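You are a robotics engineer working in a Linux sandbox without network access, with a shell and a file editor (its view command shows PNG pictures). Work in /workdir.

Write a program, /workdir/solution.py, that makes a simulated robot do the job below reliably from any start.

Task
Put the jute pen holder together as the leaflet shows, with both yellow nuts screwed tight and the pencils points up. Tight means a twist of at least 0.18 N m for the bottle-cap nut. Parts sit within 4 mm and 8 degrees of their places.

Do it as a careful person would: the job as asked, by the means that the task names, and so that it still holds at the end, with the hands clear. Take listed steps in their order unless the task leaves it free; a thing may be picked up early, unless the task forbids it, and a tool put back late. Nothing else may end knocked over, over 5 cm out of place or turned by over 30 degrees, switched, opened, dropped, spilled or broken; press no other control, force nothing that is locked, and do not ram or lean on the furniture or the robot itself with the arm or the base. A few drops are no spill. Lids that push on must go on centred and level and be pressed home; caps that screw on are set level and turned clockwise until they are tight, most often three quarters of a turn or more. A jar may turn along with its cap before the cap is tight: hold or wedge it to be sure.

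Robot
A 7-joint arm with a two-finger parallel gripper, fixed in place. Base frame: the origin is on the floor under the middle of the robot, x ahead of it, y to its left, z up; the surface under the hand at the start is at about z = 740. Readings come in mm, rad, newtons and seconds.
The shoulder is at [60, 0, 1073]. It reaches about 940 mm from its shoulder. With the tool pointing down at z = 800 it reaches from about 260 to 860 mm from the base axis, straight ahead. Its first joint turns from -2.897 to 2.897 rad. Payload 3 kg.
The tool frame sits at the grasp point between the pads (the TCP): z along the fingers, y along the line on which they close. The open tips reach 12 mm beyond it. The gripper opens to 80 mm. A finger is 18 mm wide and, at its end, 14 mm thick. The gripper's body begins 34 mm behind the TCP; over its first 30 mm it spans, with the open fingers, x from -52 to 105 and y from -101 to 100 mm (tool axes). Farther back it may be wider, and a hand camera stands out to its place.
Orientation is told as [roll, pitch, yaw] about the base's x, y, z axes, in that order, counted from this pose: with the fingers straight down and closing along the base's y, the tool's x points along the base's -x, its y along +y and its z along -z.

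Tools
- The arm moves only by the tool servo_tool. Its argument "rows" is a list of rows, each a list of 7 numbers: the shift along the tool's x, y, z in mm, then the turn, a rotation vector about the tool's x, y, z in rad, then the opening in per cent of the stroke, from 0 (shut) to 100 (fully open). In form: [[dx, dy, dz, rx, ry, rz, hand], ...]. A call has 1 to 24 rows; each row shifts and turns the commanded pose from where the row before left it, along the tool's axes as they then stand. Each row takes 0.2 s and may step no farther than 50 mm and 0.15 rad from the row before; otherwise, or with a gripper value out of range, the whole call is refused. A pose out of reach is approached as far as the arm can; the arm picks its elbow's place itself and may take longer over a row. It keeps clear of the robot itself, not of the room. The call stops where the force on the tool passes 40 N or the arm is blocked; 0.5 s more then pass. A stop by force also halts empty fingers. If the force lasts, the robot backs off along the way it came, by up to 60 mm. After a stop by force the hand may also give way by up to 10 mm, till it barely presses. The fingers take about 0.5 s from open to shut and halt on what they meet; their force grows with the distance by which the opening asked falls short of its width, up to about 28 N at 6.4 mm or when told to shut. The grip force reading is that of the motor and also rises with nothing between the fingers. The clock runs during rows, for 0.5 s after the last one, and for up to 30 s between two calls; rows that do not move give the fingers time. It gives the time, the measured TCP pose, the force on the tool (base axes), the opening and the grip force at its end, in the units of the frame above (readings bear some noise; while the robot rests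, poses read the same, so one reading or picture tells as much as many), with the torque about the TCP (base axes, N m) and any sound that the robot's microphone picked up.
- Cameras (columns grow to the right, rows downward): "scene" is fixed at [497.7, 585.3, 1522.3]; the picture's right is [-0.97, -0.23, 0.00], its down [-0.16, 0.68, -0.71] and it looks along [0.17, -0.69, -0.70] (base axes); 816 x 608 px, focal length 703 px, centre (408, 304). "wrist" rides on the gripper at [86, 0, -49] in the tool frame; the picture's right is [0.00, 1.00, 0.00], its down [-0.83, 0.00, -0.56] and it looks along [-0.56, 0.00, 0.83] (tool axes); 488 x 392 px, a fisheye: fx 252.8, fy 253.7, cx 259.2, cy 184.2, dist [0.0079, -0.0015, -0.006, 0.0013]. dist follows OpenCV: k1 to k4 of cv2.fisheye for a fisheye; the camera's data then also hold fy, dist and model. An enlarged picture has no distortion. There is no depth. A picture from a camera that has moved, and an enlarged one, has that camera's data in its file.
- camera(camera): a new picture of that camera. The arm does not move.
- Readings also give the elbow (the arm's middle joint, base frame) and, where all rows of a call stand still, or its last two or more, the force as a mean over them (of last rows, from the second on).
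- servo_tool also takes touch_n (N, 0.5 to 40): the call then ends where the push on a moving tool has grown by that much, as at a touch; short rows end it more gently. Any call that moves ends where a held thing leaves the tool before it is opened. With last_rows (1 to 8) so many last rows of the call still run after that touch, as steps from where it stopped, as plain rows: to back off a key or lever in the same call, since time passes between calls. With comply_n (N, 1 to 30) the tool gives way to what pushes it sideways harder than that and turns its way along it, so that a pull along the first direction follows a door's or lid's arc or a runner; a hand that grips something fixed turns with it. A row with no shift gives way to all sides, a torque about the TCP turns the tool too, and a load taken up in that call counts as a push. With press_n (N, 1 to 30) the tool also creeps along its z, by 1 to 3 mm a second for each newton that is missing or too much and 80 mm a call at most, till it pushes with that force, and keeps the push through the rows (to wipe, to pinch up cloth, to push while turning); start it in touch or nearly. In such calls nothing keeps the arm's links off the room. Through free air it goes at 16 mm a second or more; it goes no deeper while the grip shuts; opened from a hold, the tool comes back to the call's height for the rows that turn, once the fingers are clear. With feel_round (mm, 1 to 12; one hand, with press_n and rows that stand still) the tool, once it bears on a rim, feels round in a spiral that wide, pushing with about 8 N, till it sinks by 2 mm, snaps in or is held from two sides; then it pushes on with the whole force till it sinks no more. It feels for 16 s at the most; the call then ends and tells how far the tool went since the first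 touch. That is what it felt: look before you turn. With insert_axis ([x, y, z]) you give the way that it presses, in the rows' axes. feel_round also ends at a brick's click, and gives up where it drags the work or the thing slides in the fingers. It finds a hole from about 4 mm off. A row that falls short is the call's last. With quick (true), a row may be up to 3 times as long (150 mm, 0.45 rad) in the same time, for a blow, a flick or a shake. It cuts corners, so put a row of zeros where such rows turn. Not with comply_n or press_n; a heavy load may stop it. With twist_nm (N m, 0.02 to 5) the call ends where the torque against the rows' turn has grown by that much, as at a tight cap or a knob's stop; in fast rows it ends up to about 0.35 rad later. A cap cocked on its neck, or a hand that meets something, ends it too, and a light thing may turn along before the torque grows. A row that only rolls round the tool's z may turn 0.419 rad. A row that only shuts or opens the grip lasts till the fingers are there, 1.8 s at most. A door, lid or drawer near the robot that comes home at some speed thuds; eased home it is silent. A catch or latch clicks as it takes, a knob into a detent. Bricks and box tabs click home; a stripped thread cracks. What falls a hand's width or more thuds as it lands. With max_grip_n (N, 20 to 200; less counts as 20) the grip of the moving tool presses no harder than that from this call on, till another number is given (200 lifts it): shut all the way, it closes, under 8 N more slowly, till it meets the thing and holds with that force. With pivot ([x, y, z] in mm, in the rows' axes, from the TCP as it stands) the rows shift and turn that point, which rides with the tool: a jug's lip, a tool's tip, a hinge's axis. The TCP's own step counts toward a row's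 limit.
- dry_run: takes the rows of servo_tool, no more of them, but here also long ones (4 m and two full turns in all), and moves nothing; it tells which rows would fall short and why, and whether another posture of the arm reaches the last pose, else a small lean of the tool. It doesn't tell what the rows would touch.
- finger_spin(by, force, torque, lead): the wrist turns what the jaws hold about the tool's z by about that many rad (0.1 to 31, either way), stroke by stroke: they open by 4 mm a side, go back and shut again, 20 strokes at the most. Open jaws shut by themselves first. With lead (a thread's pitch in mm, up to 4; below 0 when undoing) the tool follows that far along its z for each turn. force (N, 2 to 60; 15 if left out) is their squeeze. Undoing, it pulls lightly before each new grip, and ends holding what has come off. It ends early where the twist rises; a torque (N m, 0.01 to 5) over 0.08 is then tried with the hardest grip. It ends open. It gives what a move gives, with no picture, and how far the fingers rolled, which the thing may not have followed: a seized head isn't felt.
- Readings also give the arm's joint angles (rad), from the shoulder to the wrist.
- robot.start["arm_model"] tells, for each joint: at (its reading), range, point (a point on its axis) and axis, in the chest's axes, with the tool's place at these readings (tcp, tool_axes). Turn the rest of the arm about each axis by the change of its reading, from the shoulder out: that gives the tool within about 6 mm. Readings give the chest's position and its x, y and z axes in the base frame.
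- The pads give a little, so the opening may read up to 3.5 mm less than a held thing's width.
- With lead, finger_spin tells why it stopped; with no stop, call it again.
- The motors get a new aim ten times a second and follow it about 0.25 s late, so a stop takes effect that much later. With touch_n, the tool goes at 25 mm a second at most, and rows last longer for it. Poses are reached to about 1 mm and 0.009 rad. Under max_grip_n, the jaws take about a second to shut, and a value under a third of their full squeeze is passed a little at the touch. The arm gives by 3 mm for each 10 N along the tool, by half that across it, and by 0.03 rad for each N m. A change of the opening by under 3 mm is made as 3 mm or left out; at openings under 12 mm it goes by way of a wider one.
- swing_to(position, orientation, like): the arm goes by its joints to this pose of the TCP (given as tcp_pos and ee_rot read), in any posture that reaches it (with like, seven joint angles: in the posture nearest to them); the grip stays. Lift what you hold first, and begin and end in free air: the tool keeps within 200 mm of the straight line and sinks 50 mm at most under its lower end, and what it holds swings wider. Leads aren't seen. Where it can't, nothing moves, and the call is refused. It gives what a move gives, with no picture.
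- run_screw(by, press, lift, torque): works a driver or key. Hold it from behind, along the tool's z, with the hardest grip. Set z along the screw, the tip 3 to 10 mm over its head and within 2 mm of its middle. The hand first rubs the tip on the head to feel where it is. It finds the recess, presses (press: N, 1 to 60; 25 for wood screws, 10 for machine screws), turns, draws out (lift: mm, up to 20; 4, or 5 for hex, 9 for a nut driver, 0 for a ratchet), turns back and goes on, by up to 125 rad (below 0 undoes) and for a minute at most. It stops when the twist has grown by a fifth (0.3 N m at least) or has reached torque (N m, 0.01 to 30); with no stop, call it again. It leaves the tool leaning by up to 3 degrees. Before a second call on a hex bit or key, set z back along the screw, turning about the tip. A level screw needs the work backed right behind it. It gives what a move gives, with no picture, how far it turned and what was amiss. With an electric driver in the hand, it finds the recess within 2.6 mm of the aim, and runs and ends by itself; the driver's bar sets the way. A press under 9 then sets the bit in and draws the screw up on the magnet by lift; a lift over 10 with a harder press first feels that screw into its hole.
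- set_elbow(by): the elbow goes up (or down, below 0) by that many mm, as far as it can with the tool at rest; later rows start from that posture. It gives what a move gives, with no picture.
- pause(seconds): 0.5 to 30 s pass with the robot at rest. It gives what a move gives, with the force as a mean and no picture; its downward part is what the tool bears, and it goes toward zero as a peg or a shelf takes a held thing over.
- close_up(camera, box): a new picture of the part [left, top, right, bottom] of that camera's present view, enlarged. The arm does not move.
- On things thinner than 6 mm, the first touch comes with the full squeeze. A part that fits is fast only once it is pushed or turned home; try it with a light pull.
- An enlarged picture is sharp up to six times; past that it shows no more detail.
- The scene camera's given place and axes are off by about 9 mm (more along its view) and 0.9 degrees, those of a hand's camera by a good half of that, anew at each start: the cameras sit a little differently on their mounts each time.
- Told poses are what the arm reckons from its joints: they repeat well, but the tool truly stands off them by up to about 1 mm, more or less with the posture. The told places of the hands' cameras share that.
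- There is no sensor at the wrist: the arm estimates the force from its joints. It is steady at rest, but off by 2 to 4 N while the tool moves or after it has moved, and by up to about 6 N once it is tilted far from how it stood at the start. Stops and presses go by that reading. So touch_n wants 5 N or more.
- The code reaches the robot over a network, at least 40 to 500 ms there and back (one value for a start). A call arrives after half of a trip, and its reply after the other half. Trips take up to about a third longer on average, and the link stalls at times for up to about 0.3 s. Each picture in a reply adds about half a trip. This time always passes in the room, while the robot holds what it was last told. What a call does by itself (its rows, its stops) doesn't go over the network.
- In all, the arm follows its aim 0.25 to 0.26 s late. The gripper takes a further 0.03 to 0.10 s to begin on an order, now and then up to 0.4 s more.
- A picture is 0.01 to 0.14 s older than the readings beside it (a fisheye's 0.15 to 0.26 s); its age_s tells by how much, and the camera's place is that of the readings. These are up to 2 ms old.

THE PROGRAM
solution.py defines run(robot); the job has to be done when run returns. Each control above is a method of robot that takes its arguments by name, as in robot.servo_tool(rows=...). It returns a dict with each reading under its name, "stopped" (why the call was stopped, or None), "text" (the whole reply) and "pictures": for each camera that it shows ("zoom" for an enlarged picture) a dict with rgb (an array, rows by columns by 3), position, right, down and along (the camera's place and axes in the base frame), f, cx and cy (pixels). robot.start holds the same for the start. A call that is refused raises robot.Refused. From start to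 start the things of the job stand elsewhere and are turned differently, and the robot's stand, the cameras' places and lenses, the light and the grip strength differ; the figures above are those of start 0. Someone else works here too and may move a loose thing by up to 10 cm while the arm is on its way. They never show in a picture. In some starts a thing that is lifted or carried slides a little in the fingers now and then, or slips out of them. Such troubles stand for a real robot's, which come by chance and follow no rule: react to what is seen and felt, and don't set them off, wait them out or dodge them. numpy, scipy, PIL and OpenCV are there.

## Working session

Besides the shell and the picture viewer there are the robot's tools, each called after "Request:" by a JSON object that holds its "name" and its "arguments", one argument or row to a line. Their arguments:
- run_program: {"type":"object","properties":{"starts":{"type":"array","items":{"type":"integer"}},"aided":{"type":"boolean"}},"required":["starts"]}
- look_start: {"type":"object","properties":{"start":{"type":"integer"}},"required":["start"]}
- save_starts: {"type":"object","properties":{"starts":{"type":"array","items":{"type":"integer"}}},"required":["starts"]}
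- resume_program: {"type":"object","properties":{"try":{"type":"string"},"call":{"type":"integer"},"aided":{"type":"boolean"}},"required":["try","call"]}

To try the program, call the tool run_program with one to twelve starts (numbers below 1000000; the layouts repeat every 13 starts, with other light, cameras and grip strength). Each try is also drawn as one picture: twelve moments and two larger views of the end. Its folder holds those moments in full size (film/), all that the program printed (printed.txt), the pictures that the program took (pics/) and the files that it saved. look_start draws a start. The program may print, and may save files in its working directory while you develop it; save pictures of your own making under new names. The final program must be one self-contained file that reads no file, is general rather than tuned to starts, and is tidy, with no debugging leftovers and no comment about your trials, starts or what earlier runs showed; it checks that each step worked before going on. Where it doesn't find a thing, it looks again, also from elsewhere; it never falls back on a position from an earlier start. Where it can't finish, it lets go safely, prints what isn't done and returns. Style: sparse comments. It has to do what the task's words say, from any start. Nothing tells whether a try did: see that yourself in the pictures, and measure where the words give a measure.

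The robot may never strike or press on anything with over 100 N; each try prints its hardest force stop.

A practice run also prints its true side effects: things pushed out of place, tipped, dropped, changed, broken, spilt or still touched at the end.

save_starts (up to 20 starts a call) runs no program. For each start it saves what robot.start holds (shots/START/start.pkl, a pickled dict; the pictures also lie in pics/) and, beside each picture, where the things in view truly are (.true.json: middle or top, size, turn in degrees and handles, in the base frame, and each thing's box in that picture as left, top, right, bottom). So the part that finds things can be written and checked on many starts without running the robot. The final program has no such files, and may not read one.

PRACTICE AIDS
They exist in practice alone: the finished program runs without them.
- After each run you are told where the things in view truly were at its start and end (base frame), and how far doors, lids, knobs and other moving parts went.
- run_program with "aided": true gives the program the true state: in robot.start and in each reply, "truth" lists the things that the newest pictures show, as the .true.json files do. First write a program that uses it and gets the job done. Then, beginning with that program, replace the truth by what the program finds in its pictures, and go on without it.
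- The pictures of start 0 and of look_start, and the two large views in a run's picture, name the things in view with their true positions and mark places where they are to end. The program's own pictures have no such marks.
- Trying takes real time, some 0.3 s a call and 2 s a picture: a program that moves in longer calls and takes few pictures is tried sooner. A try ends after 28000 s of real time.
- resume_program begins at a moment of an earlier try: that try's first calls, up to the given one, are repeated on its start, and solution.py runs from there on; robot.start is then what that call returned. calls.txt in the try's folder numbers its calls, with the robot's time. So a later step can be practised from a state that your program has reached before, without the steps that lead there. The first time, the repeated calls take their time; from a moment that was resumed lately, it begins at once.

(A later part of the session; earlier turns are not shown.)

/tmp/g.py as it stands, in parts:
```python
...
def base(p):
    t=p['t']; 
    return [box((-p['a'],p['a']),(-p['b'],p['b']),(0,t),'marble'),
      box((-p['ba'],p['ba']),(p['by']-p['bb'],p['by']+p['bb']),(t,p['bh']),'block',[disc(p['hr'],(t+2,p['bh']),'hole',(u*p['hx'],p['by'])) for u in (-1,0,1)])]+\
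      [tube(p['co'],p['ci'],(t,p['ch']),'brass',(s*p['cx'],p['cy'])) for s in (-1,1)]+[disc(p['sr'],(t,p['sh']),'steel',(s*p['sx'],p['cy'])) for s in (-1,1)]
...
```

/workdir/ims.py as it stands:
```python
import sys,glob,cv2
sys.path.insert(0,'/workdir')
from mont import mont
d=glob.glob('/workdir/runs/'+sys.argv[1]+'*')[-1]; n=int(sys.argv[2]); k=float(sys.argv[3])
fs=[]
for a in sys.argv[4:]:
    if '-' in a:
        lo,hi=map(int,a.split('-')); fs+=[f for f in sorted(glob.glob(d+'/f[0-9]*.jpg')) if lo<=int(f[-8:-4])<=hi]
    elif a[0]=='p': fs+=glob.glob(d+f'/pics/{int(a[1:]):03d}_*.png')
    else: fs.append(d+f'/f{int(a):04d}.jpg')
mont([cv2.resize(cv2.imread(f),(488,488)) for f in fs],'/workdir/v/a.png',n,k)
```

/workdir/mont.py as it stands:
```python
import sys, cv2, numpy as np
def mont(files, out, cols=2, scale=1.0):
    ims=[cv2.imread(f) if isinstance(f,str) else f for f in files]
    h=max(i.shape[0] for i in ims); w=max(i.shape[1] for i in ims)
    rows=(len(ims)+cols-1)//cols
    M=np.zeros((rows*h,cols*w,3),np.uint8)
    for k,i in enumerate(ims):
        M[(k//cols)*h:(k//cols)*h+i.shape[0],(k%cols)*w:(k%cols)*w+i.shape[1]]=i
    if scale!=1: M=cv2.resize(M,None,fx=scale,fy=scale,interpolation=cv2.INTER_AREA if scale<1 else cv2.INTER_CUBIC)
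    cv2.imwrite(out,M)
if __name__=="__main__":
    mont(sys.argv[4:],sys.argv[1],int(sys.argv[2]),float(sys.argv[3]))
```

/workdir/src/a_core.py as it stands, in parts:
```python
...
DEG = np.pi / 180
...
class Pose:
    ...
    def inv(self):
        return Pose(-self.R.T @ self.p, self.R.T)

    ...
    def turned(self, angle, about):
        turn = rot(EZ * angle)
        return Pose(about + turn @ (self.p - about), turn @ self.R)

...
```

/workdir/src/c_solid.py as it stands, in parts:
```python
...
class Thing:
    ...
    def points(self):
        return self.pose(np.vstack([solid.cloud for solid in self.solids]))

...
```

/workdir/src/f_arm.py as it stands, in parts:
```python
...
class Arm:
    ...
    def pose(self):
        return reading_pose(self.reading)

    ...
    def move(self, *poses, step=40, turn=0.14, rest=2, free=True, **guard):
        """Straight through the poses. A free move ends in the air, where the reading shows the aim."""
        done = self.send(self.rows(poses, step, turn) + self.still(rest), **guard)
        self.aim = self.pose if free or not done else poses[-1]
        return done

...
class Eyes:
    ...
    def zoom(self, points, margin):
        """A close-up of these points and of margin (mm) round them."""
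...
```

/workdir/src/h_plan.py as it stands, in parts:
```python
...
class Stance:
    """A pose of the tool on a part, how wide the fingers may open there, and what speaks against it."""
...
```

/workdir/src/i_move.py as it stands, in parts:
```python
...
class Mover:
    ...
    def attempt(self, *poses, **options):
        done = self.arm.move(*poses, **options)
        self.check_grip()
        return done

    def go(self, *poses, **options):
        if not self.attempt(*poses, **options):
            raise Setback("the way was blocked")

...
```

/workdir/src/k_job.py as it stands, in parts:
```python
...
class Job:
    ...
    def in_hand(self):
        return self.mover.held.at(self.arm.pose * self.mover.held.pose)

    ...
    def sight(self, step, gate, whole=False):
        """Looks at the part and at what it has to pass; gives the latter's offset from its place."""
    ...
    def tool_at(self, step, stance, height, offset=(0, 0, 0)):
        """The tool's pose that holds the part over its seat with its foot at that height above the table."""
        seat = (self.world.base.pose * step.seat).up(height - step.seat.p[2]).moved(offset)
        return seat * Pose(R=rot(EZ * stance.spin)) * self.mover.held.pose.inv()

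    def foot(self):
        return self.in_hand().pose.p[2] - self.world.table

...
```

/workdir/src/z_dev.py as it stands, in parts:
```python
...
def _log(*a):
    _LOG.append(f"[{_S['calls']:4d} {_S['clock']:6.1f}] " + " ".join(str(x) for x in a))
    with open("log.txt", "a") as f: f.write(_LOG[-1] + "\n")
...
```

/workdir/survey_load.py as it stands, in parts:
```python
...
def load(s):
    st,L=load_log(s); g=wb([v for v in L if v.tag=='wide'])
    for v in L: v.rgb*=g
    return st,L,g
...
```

```bash
cd /workdir && cat src/k_job.py src/z_dev.py build.sh; tail -5 runs/012_start1/calls.txt; ls runs/012_start1 | head -80
```

```text
# ---------------------------------------------------------------- the leaflet's steps

class Step:
    """A part, its seat on the base, and the heights at which it must pass something on its way down."""

    def __init__(self, kind, seat, gates, play=1.3, host=None, drop=0):
        self.kind, self.seat, self.gates = kind, seat, gates
        self.play, self.host, self.drop = play, host, drop


def leaflet():
    tall, short = SLAB + TALL, SLAB + SHORT
    yoke, cross = SLAB + REEL, short + EARS - DIVIDER
    cans = {"tall can": (-CAN_X, tall), "short can": (CAN_X, short)}
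    steps = [Step(kind, flat(cans[kind][0], ROW, SLAB), [(COLLAR_TOP, "base")]) for kind in ("short can", "tall can")]
    steps += [Step("reel", flat(s * STUD_X, ROW, SLAB), [(STUD_TOP, "base")], 0.9) for s in SIDES]
    steps += [Step("yoke", flat(0, ROW, yoke), [(tall, "tall can"), (short, "short can"), (STUD_TOP, "base")], 1.0)]
    steps += [Step("nut", flat(s * STUD_X, ROW, yoke + YOKE), [(STUD_TOP, "base")], 1.0) for s in SIDES[::-1]]
    for paint, host, layer in (("red", "tall can", 0), ("green", "short can", 0),
                               ("green", "tall can", 1), ("red", "short can", 1)):
        (u, top), height = cans[host], yoke + YOKE + layer * BANGLE
        steps.append(Step(paint + " bangle", flat(u, ROW, height), [(top, host)], 1.3, host, top - height - 14))
    steps.append(Step("orange divider", flat(CAN_X, ROW, cross), [(short, "short can")], 1.3, "short can", 10))
    steps.append(Step("blue divider", flat(CAN_X, ROW, cross, np.pi / 2),
                      [(cross + DIVIDER, "orange divider"), (cross + DIVIDER / 2, "orange divider")],
                      0.6, "short can", 10))
    return steps + [Step(paint + " pencil", flat(i * HOLE_X, HOLE_Y, SLAB + 2), [(BLOCK_TOP, "base")], 0.8)
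                    for i, paint in ((-1, "red"), (0, "yellow"), (1, "blue"))]


SQUEEZE = 14
# sideways tries at a gate, in units of the play: towards the camera and across
NUDGES = ((0, 0), (0, 0), (1, 0), (-1, 0), (0, 1), (0, -1), (2, 0), (-2, 0))


class Job:
    def __init__(self, robot):
        self.arm = Arm(robot)
        self.eyes = Eyes(self.arm)
        self.world = World(740.0)
        self.mover = Mover(self.arm, self.eyes, self.world)
        self.scout = Scout(self.arm, self.eyes, self.mover, self.world)
        self.left = leaflet()

    def fitted(self, kind):
        return next((thing for thing in (self.world.base, *self.world.fitted) if thing.kind == kind), None)

    def plan(self, thing, step, any_turn=False):
        return plan_move(self.arm.kin, self.world, thing, self.world.base.pose * step.seat,
                         self.fitted(step.host), step.drop, step.kind == "nut" and bool(step.gates), any_turn)

    def stopover(self, thing):
        """Where a part can be left to get a better grip on it."""
        if thing.kind.endswith("divider"):
            top = SLAB + TALL
            return Step(thing.kind, flat(-CAN_X, ROW, top + EARS - DIVIDER), [(top, "tall can")], 1.3, "tall can", 10)
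        spot = self.world.free_spot(thing.pose.p, self.arm.kin.shoulder, thing)
        return Step(thing.kind, Pose(self.world.base.pose.inv()(spot)), [])

    def choose(self, step):
        """The part to take, the plan, and the step: the leaflet's, or a stopover if the part lies awkwardly."""
        things = [thing for thing in self.world.loose if thing.kind == step.kind]
        if not things:
            raise Setback(f"the {step.kind} is not to be seen")
        for thing in sorted(things, key=lambda t: np.linalg.norm(t.pose.p - self.arm.kin.shoulder)):
            plan = self.plan(thing, step)
            if plan and (plan.pick.cost + plan.grasp.cost < 11 or step.kind == "yoke" or step.kind.endswith("pencil")):
                return thing, plan, step
        stopover = self.stopover(thing)
        plan = self.plan(thing, stopover, True)
        if not plan:
            raise Setback(f"the {step.kind} cannot be gripped where it is")
        return thing, plan, stopover

    # ------------------------------------------------------------ taking

    def approach(self, thing, stance):
        """Hovers over a part and looks at it. Gives the pose to grip it in, or None if it has shifted."""
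        tips = stance.pose([(x, y * stance.opening / 2, 12) for x in (-9, 9) for y in SIDES])[:, 2].min()
        rise = way_out(stance.pose) * (thing.points()[:, 2].max() + 32 - tips)
        self.mover.travel(stance.pose.moved(rise), stance.joints, stance.opening)
        before = thing.pose
        seen, share = self.scout.recognise(thing, self.eyes.zoom(thing.points()[::20], 22), 10)
        if share < 0.35:
            self.scout.search(thing)
            return None
        thing.pose = seen.pose
        pose = thing.pose * before.inv() * stance.pose
        if np.linalg.norm(pose.p - stance.pose.p) > 4 or angle_between(pose, stance.pose) > 0.06:
            return None
        return pose

    def sideways(self, thing, tool):
        """The shift that brings a gripped part out from under whatever overhangs it."""
        own = thing.points()
        hard = self.world.obstacles(thing.pose.p, thing)[0]
        top = own[:, 2].max()
        above, beside = cKDTree(hard[hard[:, 2] > top + 1, :2]), hard[hard[:, 2] < top + 2]
        if top > self.world.table + 16 or above.query(own[:, :2])[0].min() > 3:
            return np.zeros(3)
        ways = [rot(EZ * angle) @ EX for angle in ROUND]
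        for distance in range(3, 100, 3):
            ways = [way for way in ways if thing.distance(beside - way * distance).min() > 1.5
                    and clearance(HAND + fingers(self.arm.width), tool.moved(way * distance), hard) > 1.5]
            for way in ways:
                if above.query((own + way * distance)[:, :2])[0].min() > 5:
                    return way * distance
        return np.zeros(3)

    def take(self, thing, plan, pose):
        arm, mover, out = self.arm, self.mover, way_out(pose)
        hover = (arm.pose.p - pose.p) @ out
        mover.go(pose.moved(out * (hover - 18)), step=9, rest=1)
        if not mover.attempt(pose, step=4, touch_n=8) and np.linalg.norm(arm.pose.p - pose.p) > 3:
            mover.go(pose.moved(out * hover), step=10)
            raise Setback(f"the hand met something at the {thing.kind}")
        off = pose.inv()(arm.pose.p) * (1, 0, 1)
        arm.grip(plan.grasp.width - SQUEEZE, 2)
        if not arm.gripping or arm.width > plan.grasp.width + 4:
            arm.grip(plan.pick.opening, 2)
            mover.go(pose.moved(out * hover), step=10)
            raise Setback(f"the grip missed the {thing.kind}")
        shift = self.sideways(thing, pose)
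        self.world.loose.remove(thing)
        mover.held = thing.at(Pose(-off) * plan.grasp.pose.inv())
        if shift.any():
            pose = pose.moved(shift + EZ)
            mover.go(arm.pose.up(1), pose, step=5)
        mover.go(pose.moved(out * 20), step=7, rest=0)
        mover.go(pose.moved(out * hover), step=15, rest=0)

    # ------------------------------------------------------------ fitting

    def in_hand(self):
        return self.mover.held.at(self.arm.pose * self.mover.held.pose)

    def look_in_hand(self, view, others, loose=False):
        """Measures how the part sits between the fingers."""
        held = self.mover.held
        thing = held.at(view.tool * held.pose)
        if held.kind.endswith("can"):
            thing.solids = [solid.squashed(min(1, (view.width + 0.3) / 50)) for solid in held.solids]
        sigma = (6, 1, 6, 0.1, 0.2, 0.1) if loose else (2, 0.4, 2, 0.015, 0.05, 0.015)
        trials = grid(6, i0=(9, 1), i2=(9, 1), i4=(0.18, 0.02))
        seen, share = match(thing, [view], view.tool * Pose(EZ * PAD), sigma, others, trials, step=1.0)
        if share > 0.3:
            held.pose = view.tool.inv() * seen.pose
        return share

    def sight(self, step, gate, whole=False):
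        """Looks at the part and at what it has to pass; gives the latter's offset from its place."""
        world, (height, name) = self.world, gate
        mate, held = self.fitted(name), self.in_hand()
        focus = world.base.pose((*step.seat.p[:2], height))
        points = held.points()
        points = points[points[:, 2] < self.arm.pose.p[2] + 12][::20]
        view = self.eyes.zoom(np.vstack([points, world.base.points()[::200] if whole else focus]), 10 if whole else 22)
        if self.look_in_hand(view, world.around(focus)) < 0.3:
            raise Setback(f"the {held.kind} does not sit in the hand as it should")
        others = [self.in_hand(), *world.around(focus, mate)]
        if whole:
            seen, share = self.scout.settle(world.base, [view], 8, extra=others[:1])
            if share < 0.3:
                self.scout.find_base()
                raise Setback("the base was not where it had been")
            world.move_base(flat(*seen.pose.p[:2], world.table, seen.pose.yaw))
            return np.zeros(3)
        turn = 0.03 if name.endswith("divider") else 0.002
        seen, share = match(mate, [view], Pose(focus), (3, 3, 0.7, turn / 2, turn / 2, turn), others,
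                            grid(6, i0=(4, 0.5), i1=(4, 0.5)), (1.5, 1.0, 0.8), 1.0)
        return (seen.pose * mate.pose.inv())(focus) - focus if share > 0.25 else np.zeros(3)

    def tool_at(self, step, stance, height, offset=(0, 0, 0)):
        """The tool's pose that holds the part over its seat with its foot at that height above the table."""
        seat = (self.world.base.pose * step.seat).up(height - step.seat.p[2]).moved(offset)
        return seat * Pose(R=rot(EZ * stance.spin)) * self.mover.held.pose.inv()

    def foot(self):
        return self.in_hand().pose.p[2] - self.world.table

    def pass_gate(self, step, stance, gate, depth):
        """Brings the part through a gate; gives the offset at which it went."""
        mover, height = self.mover, gate[0]
        toward = unit((self.arm.pose(EYE) - self.in_hand().pose.p) * (1, 1, 0))
        for along, across in NUDGES:
            offset = self.sight(step, gate) + step.play * (along * toward + across * np.cross(EZ, toward))
            for gap in (6, 3):
                if self.foot() > height + gap + 1 or gap == 3:
                    mover.go(self.tool_at(step, stance, height + gap, offset), step=6)
            before = mover.held.pose
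            if mover.attempt(self.tool_at(step, stance, depth, offset), step=1.5, rest=1, touch_n=6):
                self.sight(step, gate)
                if self.foot() < height - 3.5 and angle_between(before, mover.held.pose) < 0.035:
                    return offset
            mover.go(self.arm.pose.up(max(2, height + 9 - self.foot())), step=5)
        raise Setback(f"the {step.kind} does not pass the {gate[1]}")

    def lower(self, step, stance):
        """Brings the part from above into its seat, or as near to it as the hand can follow."""
        mover, offset, end = self.mover, np.zeros(3), step.seat.p[2] + stance.lift
        for gate in step.gates:
            if self.foot() > gate[0] + 20:
                mover.go(self.tool_at(step, stance, gate[0] + (17 if gate is step.gates[0] else 8), offset), step=6)
            if step.kind == "nut":
                return self.screw(step, stance)
            offset = self.pass_gate(step, stance, gate, max(gate[0] - 7, end + 1.5))
        if self.foot() > end + 9:
            mover.attempt(self.tool_at(step, stance, end + 4, offset), step=4, rest=0, touch_n=8)
        mover.attempt(self.tool_at(step, stance, end - (stance.lift == 0), offset), step=1.5, rest=1, touch_n=6)
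        if self.foot() > end + 3.5:
            raise Setback(f"the {step.kind} sticks on its way down")

    def let_go(self, opening):
        arm, mover = self.arm, self.mover
        thing, mover.held = self.in_hand(), None
        arm.grip(max(opening, 13), 2)
        out = way_out(arm.pose)
        clear = max(thing.points()[:, 2].max() + 35 - arm.pose.p[2], 45)
        start = arm.pose
        mover.go(start.moved(out * 20), step=7, rest=0)
        mover.go(start.moved(out * clear), step=15)
        return thing

    def seated(self, thing):
        """Looks whether a part is in its seat."""
        centre = middle(thing)
        view = self.eyes.zoom(thing.points()[::20], 15)
        seen, share = match(thing, [view], Pose(centre), (1.2, 1.2, 6, 0.04, 0.04, 0.04),
                            self.world.around(centre, thing), grid(6, i0=(2, 1), i1=(2, 1), i2=(8, 0.7)), step=1.0)
        return share > 0.3 and np.linalg.norm(middle(seen) - centre) < 4 and angle_between(seen.pose, thing.pose) < 0.12

    def place(self, step, plan):
        mover, stance = self.mover, plan.put
        entry = step.gates[0][0] if step.gates else step.seat.p[2]
        mover.travel(self.tool_at(step, stance, entry + 42), stance.joints)
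        if step.gates:
            self.sight(step, step.gates[0], whole=True)
        else:
            self.look_in_hand(self.eyes.zoom(self.in_hand().points()[::20], 15), [], True)
        self.lower(step, stance)
        self.let_go(stance.opening)
        return part(step.kind, self.world.base.pose * step.seat * Pose(R=rot(EZ * stance.spin)))

    def screw(self, step, stance):
        raise SystemExit

    def do(self, step):
        """One attempt at a step; tells whether it is done."""
        thing, plan, leg = self.choose(step)
        pose = self.approach(thing, plan.pick)
        if pose is None:
            return False
        self.take(thing, plan, pose)
        thing = self.place(leg, plan)
        if leg is not step:
            self.world.loose.append(thing)
            return False
        self.world.fitted.append(thing)
        self.seated(thing)
        return True

    def assemble(self):
        if not self.world.base:
            self.scout.survey()
        while self.left:
            for _ in range(6):
                if self.do(self.left[0]):
                    self.left.pop(0)
                    break
            else:
                raise Setback("too many attempts")


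def run(robot):
    Job(robot).assemble()


# ================================================================ DEV HOOKS
import pickle as _pk, base64 as _b64, traceback as _tb, time as _time, zlib as _zl, os as _os
np.set_printoptions(precision=2, suppress=True, linewidth=200)
_LOG = []; _S = dict(calls=0, clock=0.0, job=None, n=0)
def _log(*a):
    _LOG.append(f"[{_S['calls']:4d} {_S['clock']:6.1f}] " + " ".join(str(x) for x in a))
    with open("log.txt", "a") as f: f.write(_LOG[-1] + "\n")
class _Robot:
    def __init__(s, r): s._r = r; s.start = r.start; s.Refused = r.Refused
    def __getattr__(s, name):
        if name.startswith("__"): raise AttributeError(name)
        def call(**k):
            _S["calls"] += 1
            try: rep = getattr(s._r, name)(**k)
            except s._r.Refused as e:
                _log("REFUSED", name, str(e)[:200]); raise
            _S["clock"] = rep.get("clock", _S["clock"]); _S["last"] = rep
            if rep.get("stopped"): _log("  stopped:", rep["stopped"][:110], "F", rep.get("force"), "T", rep.get("torque"))
            for line in rep.get("text", "").split("\n"):
                if "sound" in line.lower() or "heard" in line.lower(): _log("  SOUND", line[:150])
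            return rep
        return call
def _draw(view, thing, others, tag):
    im = np.ascontiguousarray(np.clip(view.rgb, 0, 255).astype(np.uint8)[..., ::-1]) if not hasattr(view, "_im") else view._im
    o = Outline(view, view.camera, thing, [view.hand, *others], 1.5)
    if len(o.uv):
        o.scan(1.0, 14); o.match(np.zeros(len(o.uv)), 0.4)
        for uv, w, of, s in zip(o.uv, o.weight, o.offset, o.scale):
            ok = w > 0.12 and abs(of / s) < np.hypot(.4, .8 / s)
            cv2.circle(im, (int(round(uv[0] * 16)), int(round(uv[1] * 16))), 18, (255, 80, 0) if ok else (255, 0, 255), -1, cv2.LINE_AA, 4)
    view._im = im; view._k = getattr(view, "_k", 0) + 1
    cv2.putText(im, tag, (4, 14 * view._k), 0, .45, (0, 0, 0), 3); cv2.putText(im, tag, (4, 14 * view._k), 0, .45, (255, 255, 255), 1)
    cv2.imwrite(f"f{view._call:04d}.jpg", im)
_match = match
def match(thing, views, frame, sigma, others, *a, **k):
    t = _time.process_time(); seen, share = _match(thing, views, frame, sigma, others, *a, **k)
    if len(views) == 1:
        d = frame.inv() * seen.pose * thing.pose.inv() * frame
        _log(f"    fit {thing.kind:14s} sh {share:.2f} d", d.p, "deg", np.degrees(rotvec(d.R)).round(1), f"{_time.process_time() - t:.1f}s")
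        _draw(views[0], seen, others, f"{views[0]._call} {thing.kind} {share:.2f}")
        _FITS.append((views[0]._call, thing.kind, (thing.pose.p, thing.pose.R), (frame.p, frame.R), sigma, [(o.kind, o.pose.p, o.pose.R) for o in others], a, k))
    return seen, share
_FITS = []; _VIEWS = {}
_wrist = Eyes.wrist
def _w(self, picture):
    v = _wrist(self, picture); v._call = _S["calls"]
    _VIEWS[v._call] = dict(jpg=cv2.imencode(".png", np.asarray(picture["rgb"])[..., :3])[1].tobytes(), pic={k: x for k, x in picture.items() if k != "rgb"}, tool=(v.tool.p, v.tool.R), width=v.width, corr=self.correction.copy(), gains=self.gains.copy())
    return v
Eyes.wrist = _w
def _hook(cls, name, after=None, before=None):
    f = getattr(cls, name)
    def g(self, *a, **k):
        if before: before(self, *a, **k)
        r = f(self, *a, **k)
        if after: after(self, r, *a, **k)
        return r
    setattr(cls, name, g)
def _hd(job, p): return round(np.degrees(wrap(np.arctan2(-p.R[0, 1], p.R[1, 1]) - job.world.base.pose.yaw)))
def _save(job, tag):
    rob = job.arm.robot; rd = job.arm.reading
    job.arm.robot = job.eyes.robot = None; job.arm.reading = {k: v for k, v in rd.items() if k not in ("pictures", "truth")}
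    st = dict(arm={k: v for k, v in job.arm.__dict__.items()}, eyes={k: v for k, v in job.eyes.__dict__.items() if k not in ("arm", "lens")},
              world=job.world.__dict__, held=(job.mover.held, 0), scout={k: v for k, v in job.scout.__dict__.items() if k not in ("arm", "eyes", "mover", "world")}, left=len(job.left),
              lens={k: v for k, v in job.eyes.lens.__dict__.items() if k != "rgb"})
    _pk.dump(_plain(st), open(f"state{_S['calls']:04d}.pkl", "wb"))
    job.arm.robot = job.eyes.robot = rob; job.arm.reading = rd
    _log("STATE", tag)
def _plain(o):
    if isinstance(o, Thing): return ("@T", o.kind, _plain(o.pose), None if o.kind in SHAPES else _plain(o.solids))
    if isinstance(o, (Pose, Solid, Kinematics)): return ("@O", type(o).__name__, _plain({k: v for k, v in o.__dict__.items() if k != "cloud"}))
    if isinstance(o, dict): return {k: _plain(v) for k, v in o.items()}
    if isinstance(o, (list, tuple)): return type(o)(_plain(v) for v in o)
    return o
def _rich(o):
    if isinstance(o, tuple) and o and isinstance(o[0], str) and o[0] == "@T": return Thing(o[1], SHAPES[o[1]] if o[3] is None else _rich(o[3]), _rich(o[2]))
    if isinstance(o, tuple) and o and isinstance(o[0], str) and o[0] == "@O":
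        x = object.__new__(globals()[o[1]]); x.__dict__.update(_rich(o[2])); return x
    if isinstance(o, dict): return {k: _rich(v) for k, v in o.items()}
    if isinstance(o, (list, tuple)): return type(o)(_rich(v) for v in o)
    return o
def _restore(robot, blob):
    st = _rich(_pk.loads(blob)); job = object.__new__(Job)
    job.arm = object.__new__(Arm); job.arm.__dict__.update(st["arm"]); job.arm.robot = robot
    job.eyes = object.__new__(Eyes); job.eyes.__dict__.update(st["eyes"]); job.eyes.robot = robot; job.eyes.arm = job.arm
    job.eyes.lens = object.__new__(View); job.eyes.lens.__dict__.update(st["lens"]); job.eyes.lens.rgb = np.zeros((392, 488, 3))
    job.world = World(740); job.world.__dict__.update(st["world"])
    job.mover = Mover(job.arm, job.eyes, job.world); job.mover.held, _ = st["held"]
    job.scout = Scout(job.arm, job.eyes, job.mover, job.world); job.scout.__dict__.update(st["scout"])
    job.left = leaflet()[16 - st["left"]:]
    return job
def _stock(self, r, *a, **k):
    F = self.frame.inv()
    _log("stock table", round(self.world.table, 2), "clutter", len(self.world.clutter), "wall", self.world.walls[0].solids[0].pose.p[0], "corr", self.eyes.correction * [1, 1, 1, 1e3, 1e3, 1e3])
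    _log("   ", "; ".join(f"{t.kind} {middle(t)[:2].round(1)}" for t in [self.world.base] + self.world.loose))
_hook(Scout, "take_stock", _stock)
_hook(Job, "do", before=lambda self, step: (_log("=== STEP", step.kind, step.seat.p), _save(self, step.kind)))
def _chosen(self, r, step):
    th, p, leg = r
    _log(f"  plan{' STOPOVER' if leg is not step else ''} c{p.cost:.1f} w{p.grasp.width} at", p.grasp.pose((0, 0, 3)).round(), f"tilt {np.degrees(np.arcsin(-p.grasp.pose.R[2, 0])):.0f} pick hd {_hd(self, p.pick.pose)} roll {np.degrees(p.pick.pose.R[2, 1]):.0f} op {p.pick.opening} rm {p.pick.room:.1f} slack {self.arm.kin.slack(p.pick.pose):.0f} | put hd {_hd(self, p.put.pose)} rm {p.put.room:.1f} lift {p.put.lift} stroke {np.degrees(p.put.stroke):.0f}")
_hook(Job, "choose", _chosen)
_hook(Job, "take", lambda self, r, *a: _log("  taken width", self.arm.width))
_hook(Job, "sight", lambda self, r, step, gate, **k: _log(f"  sight {gate} foot {self.foot():.1f} offset", r))
_hook(Job, "pass_gate", lambda self, r, *a: _log(f"  passed foot {self.foot():.1f}"))
_hook(Job, "lower", lambda self, r, *a: _log(f"  lowered foot {self.foot():.1f}", "F", self.arm.reading["force"]))
_hook(Job, "seated", lambda self, r, *a: _log("  seated", r))
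_hook(Job, "screw", before=lambda self, *a: _save(self, "screw"))
def _moved(self, r, *poses, **k):
    e = self.pose.p - poses[-1].p
    if k.get("step", 40) <= 6 or np.linalg.norm(e) > 1.5: _log("      move", "ok" if r else "STOP", "err", e, "mrad", (rotvec(self.pose.R @ poses[-1].R.T) * 1e3).round(), "F", self.reading["force"], "touch" if "touch_n" in k else "")
_hook(Arm, "move", _moved)
_hook(Arm, "grip", lambda self, r, *a: _log("      grip", a, "->", self.width, self.reading["grasp_force"], "F", self.reading["force"]))
_si = Setback.__init__
def _sb(self, *a): _si(self, *a); _log("!!! SETBACK", *a)
Setback.__init__ = _sb
_RESUME = None
def _experiment(job): job.assemble()
def run(robot):
    robot = _Robot(robot)
    try:
        if _RESUME:
            _S["calls"] = _RESUME[0]; job = _restore(robot, _zl.decompress(_b64.b64decode(_RESUME[1])))
        else: job = Job(robot)
        _experiment(job)
    except BaseException:
        _log(_tb.format_exc()[-1200:]); print(_tb.format_exc()[-400:])
    _pk.dump((_VIEWS, _FITS), open("fits.pkl", "wb"))
    print("calls", _S["calls"], "clock", _S["clock"], "left", len(job.left), "setbacks", [l.split("SETBACK")[1] for l in _LOG if "SETBACK" in l])
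#!/bin/bash
# build.sh [state.pkl|-] [experiment.py]
cd /workdir; cat src/[a-x]_*.py src/z_dev.py > solution.py
if [ -n "$1" ] && [ "$1" != "-" ]; then python - "$1" >> solution.py <<'P'
import sys,base64,zlib,re
print('_RESUME=(%d,%r)'%(int(re.findall(r'state(\d+)',sys.argv[1])[0]),base64.b64encode(zlib.compress(open(sys.argv[1],'rb').read())).decode()))
P
fi
[ -n "$2" ] && cat "$2" >> solution.py
python -c "import ast;ast.parse(open('/workdir/solution.py').read())" && echo built
225 320.6 s swing_to
226 321.4 s servo_tool
227 322.6 s servo_tool
228 322.6 s close_up
229 324.9 s servo_tool
calls.txt
f0065.jpg
f0075.jpg
f0077.jpg
f0081.jpg
f0086.jpg
f0091.jpg
f0101.jpg
f0103.jpg
f0107.jpg
f0112.jpg
f0116.jpg
f0126.jpg
f0128.jpg
f0132.jpg
f0138.jpg
f0143.jpg
f0153.jpg
f0155.jpg
f0159.jpg
f0165.jpg
f0170.jpg
f0180.jpg
f0182.jpg
f0186.jpg
f0188.jpg
f0193.jpg
f0197.jpg
f0199.jpg
f0203.jpg
f0204.jpg
f0208.jpg
f0213.jpg
f0218.jpg
f0228.jpg
film
film.png
fits.pkl
log.txt
pics
printed.txt
solution.py
state0061.pkl
state0086.pkl
state0112.pkl
state0138.pkl
state0165.pkl
state0213.pkl
state0229.pkl
```

```bash
cd /workdir && head -100 runs/012_start1/log.txt | cut -c1-170; python ims.py 012_start1 3 0.8 180 186 193 197 218 228
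```

```text
[  61    0.0] === STEP short can [33. 16. 17.]
[  61    0.0] STATE short can
[  61    0.0]   plan c0.0 w50 at [ 0.  0. 53.] tilt -0 pick hd 134 roll -0 op 64 rm 25.0 slack 107 | put hd 110 rm 24.1 lift 0 stroke 0
[  65   99.1]     fit short can      sh 0.78 d [ 1.04  1.72 -0.59] deg [-0. -0.  0.] 0.1s
[  67  103.8]       move ok err [ 0.09 -0.25 -0.32] mrad [-3.  1.  4.] F [-0.6, -0.4, 0.9] touch
[  68  105.0]       grip (36, 2) -> 38.1 6.2 F [-0.3, -0.8, 0.8]
[  70  107.5]   taken width 37.8
[  75  114.0]     fit short can      sh 0.87 d [-0.47  0.23  0.37] deg [-0.2  0.6  0.3] 0.2s
[  75  114.0]     fit base           sh 0.85 d [1.22 1.18 0.11] deg [-0.  -0.  -0.2] 0.2s
[  75  114.0]   sight (29, 'base') foot 70.5 offset [0. 0. 0.]
[  76  116.4]       move ok err [-0.47 -0.65  0.45] mrad [ 4.  5. -0.] F [-0.7, 1.0, -0.7] 
[  77  116.4]     fit short can      sh 0.97 d [ 0.13 -0.03 -0.07] deg [-0.  -0.4 -0. ] 0.2s
[  77  116.4]     fit base           sh 0.87 d [-0.07 -0.01  0.09] deg [-0. -0.  0.] 0.2s
[  77  116.4]   sight (29, 'base') foot 46.5 offset [-0.07 -0.01  0.09]
[  78  118.3]       move ok err [ 0.13  0.09 -0.07] mrad [-2.  3.  0.] F [-1.6, 0.9, 0.7] 
[  79  119.5]       move ok err [ 0.33  0.19 -0.07] mrad [ 5. -8.  0.] F [-0.5, 0.9, -1.0] 
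[  80  121.7]       move ok err [-0.17 -0.11  0.53] mrad [-1. -2. -2.] F [-0.9, 1.6, -0.6] touch
[  81  121.7]     fit short can      sh 0.92 d [-0.08  0.04  0.01] deg [-0.  -0.   0.1] 0.1s
[  81  121.7]     fit base           sh 0.84 d [-0.24  0.1   0.03] deg [ 0. -0.  0.] 0.2s
[  81  121.7]   sight (29, 'base') foot 22.6 offset [-0.24  0.1   0.03]
[  81  121.7]   passed foot 22.6
[  82  123.9]       move ok err [-0.31 -0.57  1.22] mrad [-1.  4. -2.] F [-0.4, 1.1, 3.7] touch
[  82  123.9]   lowered foot 17.3 F [-0.4, 1.1, 3.7]
[  83  125.5]       grip (58, 2) -> 58.1 0.1 F [0.4, 0.0, -0.5]
[  84  126.6]       move ok err [-0.11  0.34 -1.7 ] mrad [0. 0. 0.] F [0.0, 0.1, -0.4] 
[  86  128.2]     fit short can      sh 0.61 d [-0.83 -0.05  0.75] deg [-0.1  0.1 -0. ] 0.1s
[  86  128.2]   seated True
[  86  128.2] === STEP tall can [-33.  16.  17.]
[  86  128.2] STATE tall can
[  86  128.2]   plan c0.0 w50 at [  0.   0. 100.] tilt -0 pick hd 144 roll -0 op 64 rm 25.0 slack 171 | put hd 120 rm 23.8 lift 0 stroke 0
[  91  132.7]     fit tall can       sh 0.84 d [-0.17  1.55 -0.56] deg [-0.  0. -0.] 0.0s
[  93  137.2]       move ok err [ 0.22  0.27 -0.24] mrad [-0. -4.  5.] F [-0.7, 0.2, -0.4] touch
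[  94  138.8]       grip (36, 2) -> 37.5 6.1 F [-0.2, 0.5, -0.6]
[  96  141.2]   taken width 37.5
[ 101  147.4]     fit tall can       sh 0.92 d [-0.79  0.17  0.49] deg [1.1 0.5 0.3] 0.2s
[ 101  147.4]     fit base           sh 0.87 d [ 0.2   0.43 -0.  ] deg [-0. -0.  0.] 0.2s
[ 101  147.4]   sight (29, 'base') foot 70.8 offset [0. 0. 0.]
[ 102  149.9]       move ok err [ 0.05 -0.38 -0.34] mrad [-1.  1. -3.] F [0.7, 0.8, -2.5] 
[ 103  149.9]     fit tall can       sh 0.96 d [ 0.25 -0.08 -0.13] deg [ 0.1 -0.2  0. ] 0.2s
[ 103  149.9]     fit base           sh 0.93 d [-0.38 -0.29 -0.06] deg [-0.  0.  0.] 0.2s
[ 103  149.9]   sight (29, 'base') foot 45.8 offset [-0.38 -0.29 -0.06]
[ 104  151.8]       move ok err [ 0.34 -0.29  0.35] mrad [-5.  1. -4.] F [0.1, 0.6, -1.1] 
[ 105  152.9]       move ok err [-0.76 -0.09  0.05] mrad [ 4. -1.  6.] F [0.8, 0.7, -1.5] 
[ 106  155.1]       move ok err [0.04 0.41 0.15] mrad [-0.  1. -1.] F [-0.3, 1.2, -1.3] touch
[ 107  155.1]     fit tall can       sh 0.92 d [-0.09 -0.02  0.05] deg [ 0.1 -0.  -0. ] 0.2s
[ 107  155.1]     fit base           sh 0.93 d [-0.28 -0.31 -0.08] deg [-0.   0.   0.1] 0.2s
[ 107  155.1]   sight (29, 'base') foot 22.0 offset [-0.28 -0.31 -0.08]
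[ 107  155.1]   passed foot 22.0
[ 108  157.4]       move ok err [0.27 0.02 1.29] mrad [-2.  3. -0.] F [1.0, 1.0, 2.2] touch
[ 108  157.4]   lowered foot 17.2 F [1.0, 1.0, 2.2]
[ 109  158.5]       grip (58, 2) -> 58.3 0.1 F [1.5, 1.3, 0.0]
[ 110  159.7]       move ok err [-0.18  0.36 -1.5 ] mrad [-2. -1.  1.] F [0.1, 0.3, 0.0] 
[ 112  161.2]     fit tall can       sh 0.63 d [-0.7   0.5   0.39] deg [-0.2  0.1 -0. ] 0.1s
[ 112  161.2]   seated True
[ 112  161.2] === STEP reel [-105.   16.   17.]
[ 112  161.2] STATE reel
[ 112  161.2]   plan c2.2 w26 at [ 0.  0. 20.] tilt -10 pick hd 134 roll -0 op 40 rm 22.4 slack 289 | put hd 140 rm 8.5 lift 0 stroke 0
[ 116  168.4]     fit reel           sh 0.94 d [ 0.71  0.87 -0.58] deg [-0.  0.  0.] 0.0s
[ 118  173.0]       move ok err [-0.6   0.71  0.02] mrad [ 3.  1. -3.] F [0.9, 1.5, 1.4] touch
[ 119  174.1]       grip (12, 2) -> 26.2 28.2 F [0.9, 1.4, 1.6]
[ 121  176.5]   taken width 26.2
[ 126  181.7]     fit reel           sh 0.85 d [ 0.86  0.12 -0.18] deg [-0.1 -1.6 -0. ] 0.1s
[ 126  181.7]     fit base           sh 0.77 d [ 0.    0.36 -0.04] deg [-0.   0.  -0.1] 0.1s
[ 126  181.7]   sight (66, 'base') foot 108.6 offset [0. 0. 0.]
[ 127  184.0]       move ok err [-0.22 -0.19 -0.41] mrad [-1.  4. -2.] F [-0.5, -1.1, -0.5] 
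[ 128  184.0]     fit reel           sh 0.79 d [ 0.1  -0.06 -0.  ] deg [0.1 0.2 0. ] 0.1s
[ 128  184.0]     fit base           sh 0.96 d [-0.88  0.09  0.39] deg [-0.   0.   0.1] 0.1s
[ 128  184.0]   sight (66, 'base') foot 82.6 offset [-0.88  0.09  0.39]
[ 129  185.6]       move ok err [-0.04 -0.06  0.03] mrad [-1. -1. -3.] F [0.5, 0.9, 0.4] 
[ 130  186.8]       move ok err [-0.04 -0.36  0.33] mrad [-1. -1.  6.] F [1.5, 1.8, -1.0] 
[ 131  188.9]       move ok err [-0.04 -0.36 -0.17] mrad [-1. -1. -3.] F [-0.3, 0.7, 0.3] touch
[ 132  188.9]     fit reel           sh 0.81 d [-0.03 -0.    0.01] deg [0.1 0.  0. ] 0.1s
[ 132  188.9]     fit base           sh 0.95 d [-0.48 -0.    0.28] deg [-0.  0.  0.] 0.1s
[ 132  188.9]   sight (66, 'base') foot 59.2 offset [-0.48 -0.    0.28]
[ 132  188.9]   passed foot 59.2
[ 133  191.8]       move ok err [-0.02  0.32 -0.49] mrad [4. 0. 5.] F [1.0, 0.1, 0.6] touch
[ 134  193.3]       move ok err [-0.22 -0.08  1.51] mrad [ 1. -3. -4.] F [1.9, -0.3, 1.7] touch
[ 134  193.3]   lowered foot 17.9 F [1.9, -0.3, 1.7]
[ 135  194.3]       grip (34, 2) -> 34.0 0.0 F [-0.1, 1.2, -0.5]
[ 136  195.4]       move ok err [-0.2  0.2 -1.9] mrad [0. 0. 0.] F [-0.1, -0.3, -0.7] 
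[ 138  196.8]     fit reel           sh 0.97 d [-1.45  0.11  0.55] deg [-0.3  0.3 -0. ] 0.1s
[ 138  196.8]   seated True
[ 138  196.8] === STEP reel [105.  16.  17.]
[ 138  196.8] STATE reel
[ 138  196.8]   plan c2.4 w26 at [ 0.  0. 20.] tilt 10 pick hd 114 roll -0 op 40 rm 15.3 slack 58 | put hd 140 rm 9.1 lift 0 stroke 0
[ 143  206.1]     fit reel           sh 0.90 d [ 0.79  2.   -0.31] deg [-0. -0. -0.] 0.0s
[ 145  210.6]       move ok err [-0.99  0.71  0.75] mrad [ 1.  1. -0.] F [-0.3, 0.8, 0.5] touch
[ 146  211.7]       grip (12, 2) -> 27.0 28.4 F [-0.3, 0.8, 0.5]
[ 148  214.2]   taken width 27.0
[ 153  220.3]     fit reel           sh 0.77 d [0.45 0.17 0.11] deg [-0.1 -2.9  0. ] 0.1s
[ 153  220.3]     fit base           sh 0.81 d [-0.13 -0.95  0.32] deg [-0. -0.  0.] 0.2s
[ 153  220.3]   sight (66, 'base') foot 107.9 offset [0. 0. 0.]
[ 154  222.8]       move ok err [ 0.6   0.04 -0.49] mrad [ 2. -5. -5.] F [-0.8, 0.3, 0.2] 
[ 155  222.8]     fit reel           sh 0.73 d [ 0.09 -0.1  -0.02] deg [ 0.3  0.1 -0. ] 0.1s
[ 155  222.8]     fit base           sh 0.74 d [-0.49  0.19  0.46] deg [-0.  -0.  -0.1] 0.3s
[ 155  222.8]   sight (66, 'base') foot 82.5 offset [-0.49  0.19  0.46]
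[ 156  224.7]       move ok err [-0.43 -0.45  0.36] mrad [-1.  0.  4.] F [0.5, 0.2, -0.2] 
[ 157  225.9]       move ok err [-0.43 -0.15  0.56] mrad [-1.  0.  4.] F [0.1, -0.8, -1.4] 
[ 158  228.2]       move ok err [-0.13  0.05 -0.04] mrad [-0. -0. -5.] F [-0.6, 1.3, -0.5] touch
[ 159  228.2]     fit reel           sh 0.73 d [ 0.43  0.04 -0.19] deg [-0.1  0.1  0. ] 0.1s
```

View /workdir/v/a.png

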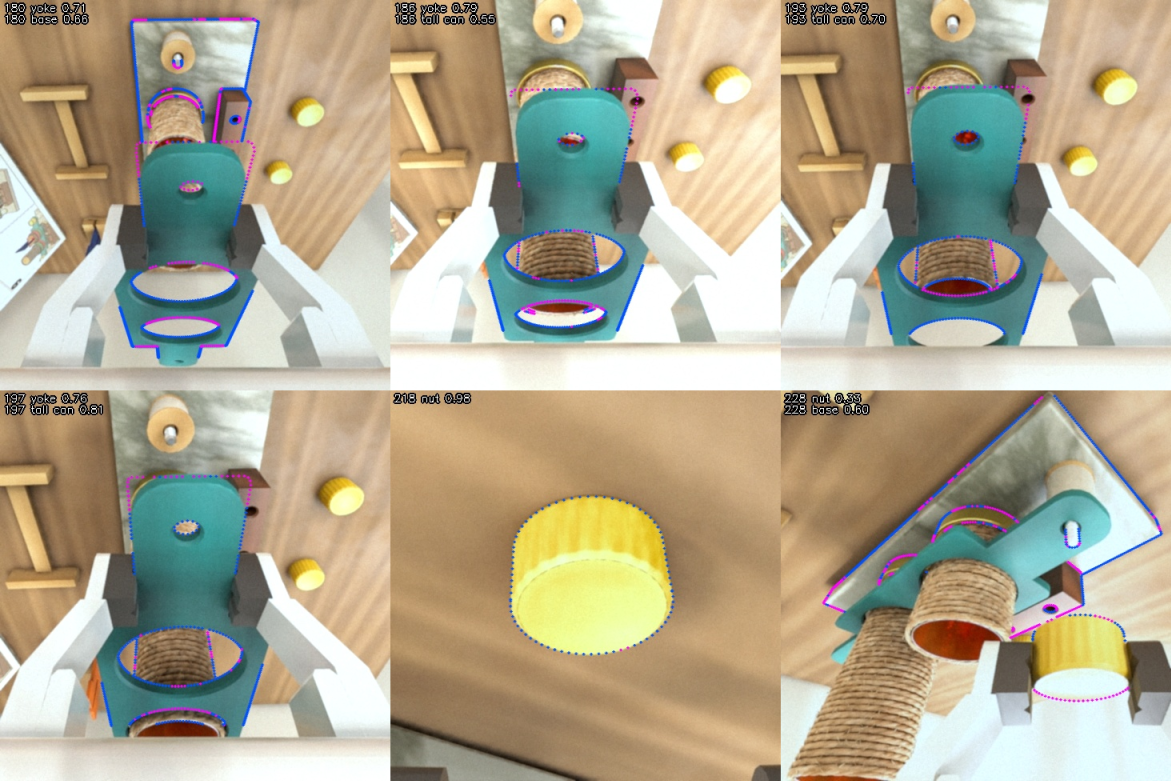

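```bash
cd /workdir && python - <<'E'
import json
d=json.load(open('shots/1/pics/000_scene.true.json')) if False else None
import glob
f=glob.glob('shots/1/pics/*scene*true*')[0]
d=json.load(open(f)); 
print(json.dumps(d)[:1800])
E
cat > x1.py <<'E'
def _truth(job, names=("nut",)):
    tr = _S["last"].get("truth") or []
    for t in tr:
        if any(n in t.get("name", "") for n in names): _log("     TRUTH", {k: v for k, v in t.items() if k not in ("box",)})
def _experiment(job):
    arm, mover, world = job.arm, job.mover, job.world
    step = job.left[0]
    seat = world.base.pose * step.seat
    _log("seat", seat.p, "base yaw", np.degrees(world.base.pose.yaw), "table", world.table)
    held = job.in_hand(); _log("nut", held.pose.p, held.pose.R[:, 2])
    spin = (seat.inv() * held.pose).yaw
    st = Stance(None, spin, 0)
    off = job.sight(step, step.gates[0]); _truth(job, ("nut", "reel", "can", "yoke", "base"))
    mover.go(job.tool_at(step, st, 69, off), step=6)
    mover.attempt(job.tool_at(step, st, 54, off), step=1.5, rest=1, touch_n=6)
    _log("foot", job.foot(), arm.reading["force"], arm.reading["torque"])
    job.eyes.zoom(job.in_hand().points()[::20], 25); _truth(job)
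    axis = job.in_hand().pose.p
    for k in range(7):
        start = arm.aim
        done = arm.move(*[start.turned(-a * DEG, axis) for a in (5, 10, 15, 20)], rest=3, free=False, twist_nm=0.3)
        _log("turn", k, done, "foot", round(job.foot(), 2), arm.reading["force"], arm.reading["torque"], arm.width)
        if k % 2 == 0: job.eyes.zoom(job.in_hand().points()[::20], 25); _truth(job)
        if not done: break
    _log(_S["last"]["text"])
E
./build.sh runs/012_start1/state0229.pkl x1.py
```

```text
{"time_s": 0.0, "things": [{"name": "marble pen holder base", "centre": [281.0, -543.0, 773.0], "size": [250.0, 110.0, 66.0], "yaw": 176.0, "tilt": 0, "foot_top_z": [740.0, 806.0], "box": [424, 240, 536, 412]}, {"name": "tall twine-wound can", "centre": [551.0, -402.0, 798.0], "size": [50.0, 50.0, 117.0], "yaw": 43.0, "tilt": 0, "foot_top_z": [740.0, 857.0], "box": [326, 137, 365, 224]}, {"name": "short twine-wound can", "centre": [478.0, -555.0, 775.0], "size": [50.0, 50.0, 70.0], "yaw": -91.0, "tilt": 0, "foot_top_z": [740.0, 810.0], "box": [441, 187, 478, 247]}, {"name": "white cotton reel", "centre": [353.0, -367.0, 757.0], "size": [27.0, 27.0, 34.0], "yaw": 56.0, "tilt": 0, "foot_top_z": [740.0, 774.0], "box": [320, 281, 342, 314]}, {"name": "white cotton reel", "centre": [553.0, -591.0, 757.0], "size": [27.0, 27.0, 34.0], "yaw": 168.0, "tilt": 0, "foot_top_z": [740.0, 774.0], "box": [466, 181, 484, 209]}, {"name": "plywood yoke", "centre": [278.0, -686.0, 758.0], "size": [242.0, 68.0, 5.0], "yaw": 178.0, "tilt": 0, "foot_top_z": [756.0, 761.0], "box": [551, 253, 628, 391]}, {"name": "red bangle", "centre": [113.0, -444.0, 746.0], "size": [60.0, 60.0, 12.0], "yaw": -2.0, "tilt": 0, "foot_top_z": [740.0, 752.0], "box": [387, 422, 441, 472]}, {"name": "green bangle",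 "centre": [68.0, -548.0, 746.0], "size": [60.0, 60.0, 12.0], "yaw": 11.0, "tilt": 0, "foot_top_z": [740.0, 752.0], "box": [488, 445, 544, 497]}, {"name": "green bangle", "centre": [-15.0, -701.0, 746.0], "size": [60.0, 60.0, 12.0], "yaw": -96.0, "tilt": 0, "foot_top_z": [740.0, 752.0], "box": [651, 496, 714, 553]}, {"name": "red bangle", "centre": [129.0, -315.0, 746.0], "size": [60.0, 60.0, 12.0], "yaw": 60.0, "tilt": 0, "foot_top_z": [740.0, 752.0], "box": [267, 422, 323, 471]}, {"name": "orange divide
built
```

Request:
{"name": "resume_program", "arguments": {
  "try": "012_start1",
  "call": 229,
  "aided": true
}}

```text
start 1: the program ran to its end; ended at 343 s after 15 calls; force stops 0; side effects: ph nut0 is still touched; picture: runs/013_start1/film.png
truly, at the start (base frame, mm): marble pen holder base middle [281.0, -543.0, 773.0], turned 176.0 degrees; tall twine-wound can middle [551.0, -402.0, 798.0], turned 43.0 degrees; short twine-wound can middle [478.0, -555.0, 775.0], turned -91.0 degrees; white cotton reel middle [353.0, -367.0, 757.0], turned 56.0 degrees; white cotton reel middle [553.0, -591.0, 757.0], turned 168.0 degrees; plywood yoke middle [278.0, -686.0, 758.0], turned 178.0 degrees; red bangle middle [113.0, -444.0, 746.0], turned -2.0 degrees; green bangle middle [68.0, -548.0, 746.0], turned 11.0 degrees; green bangle middle [-15.0, -701.0, 746.0], turned -96.0 degrees; red bangle middle [129.0, -315.0, 746.0], turned 60.0 degrees; orange divider middle [485.0, -658.0, 772.0], turned 178.0 degrees; blue divider middle [483.0, -702.0, 772.0], turned 178.0 degrees; red colouring pencil middle [60.0, -653.0, 758.0], turned 88.0 degrees; yellow colouring pencil middle [59.0, -688.0, 758.0], turned -92.0 degrees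; blue colouring pencil middle [62.0, -616.0, 758.0], turned -92.0 degrees; bottle-cap nut middle [264.0, -408.0, 747.0], turned 65.0 degrees
truly, at the end (base frame, mm): marble pen holder base middle [281.0, -543.0, 773.0], turned 176.0 degrees; tall twine-wound can middle [313.0, -562.0, 816.0], turned 19.0 degrees; short twine-wound can middle [247.0, -558.0, 793.0], turned -112.0 degrees; white cotton reel middle [384.0, -566.0, 775.0], turned 62.0 degrees; white cotton reel middle [175.0, -553.0, 775.0], turned -165.0 degrees; plywood yoke middle [280.0, -561.0, 794.0], turned 176.0 degrees; red bangle middle [113.0, -444.0, 746.0], turned -2.0 degrees; green bangle middle [68.0, -548.0, 746.0], turned 11.0 degrees; green bangle middle [-15.0, -701.0, 746.0], turned -96.0 degrees; red bangle middle [129.0, -315.0, 746.0], turned 60.0 degrees; orange divider middle [485.0, -658.0, 772.0], turned 178.0 degrees; blue divider middle [483.0, -702.0, 772.0], turned 178.0 degrees; red colouring pencil middle [60.0, -653.0, 758.0], turned 88.0 degrees; yellow colouring pencil middle [59.0, -688.0, 758.0], turned -92.0 degrees; blue colouring pencil middle [62.0, -616.0, 758.0], turned -92.0 degrees; bottle-cap nut middle [175.0, -555.0, 813.0], turned 32.0 degrees
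calls 244 clock 342.8 left 11 setbacks []
```

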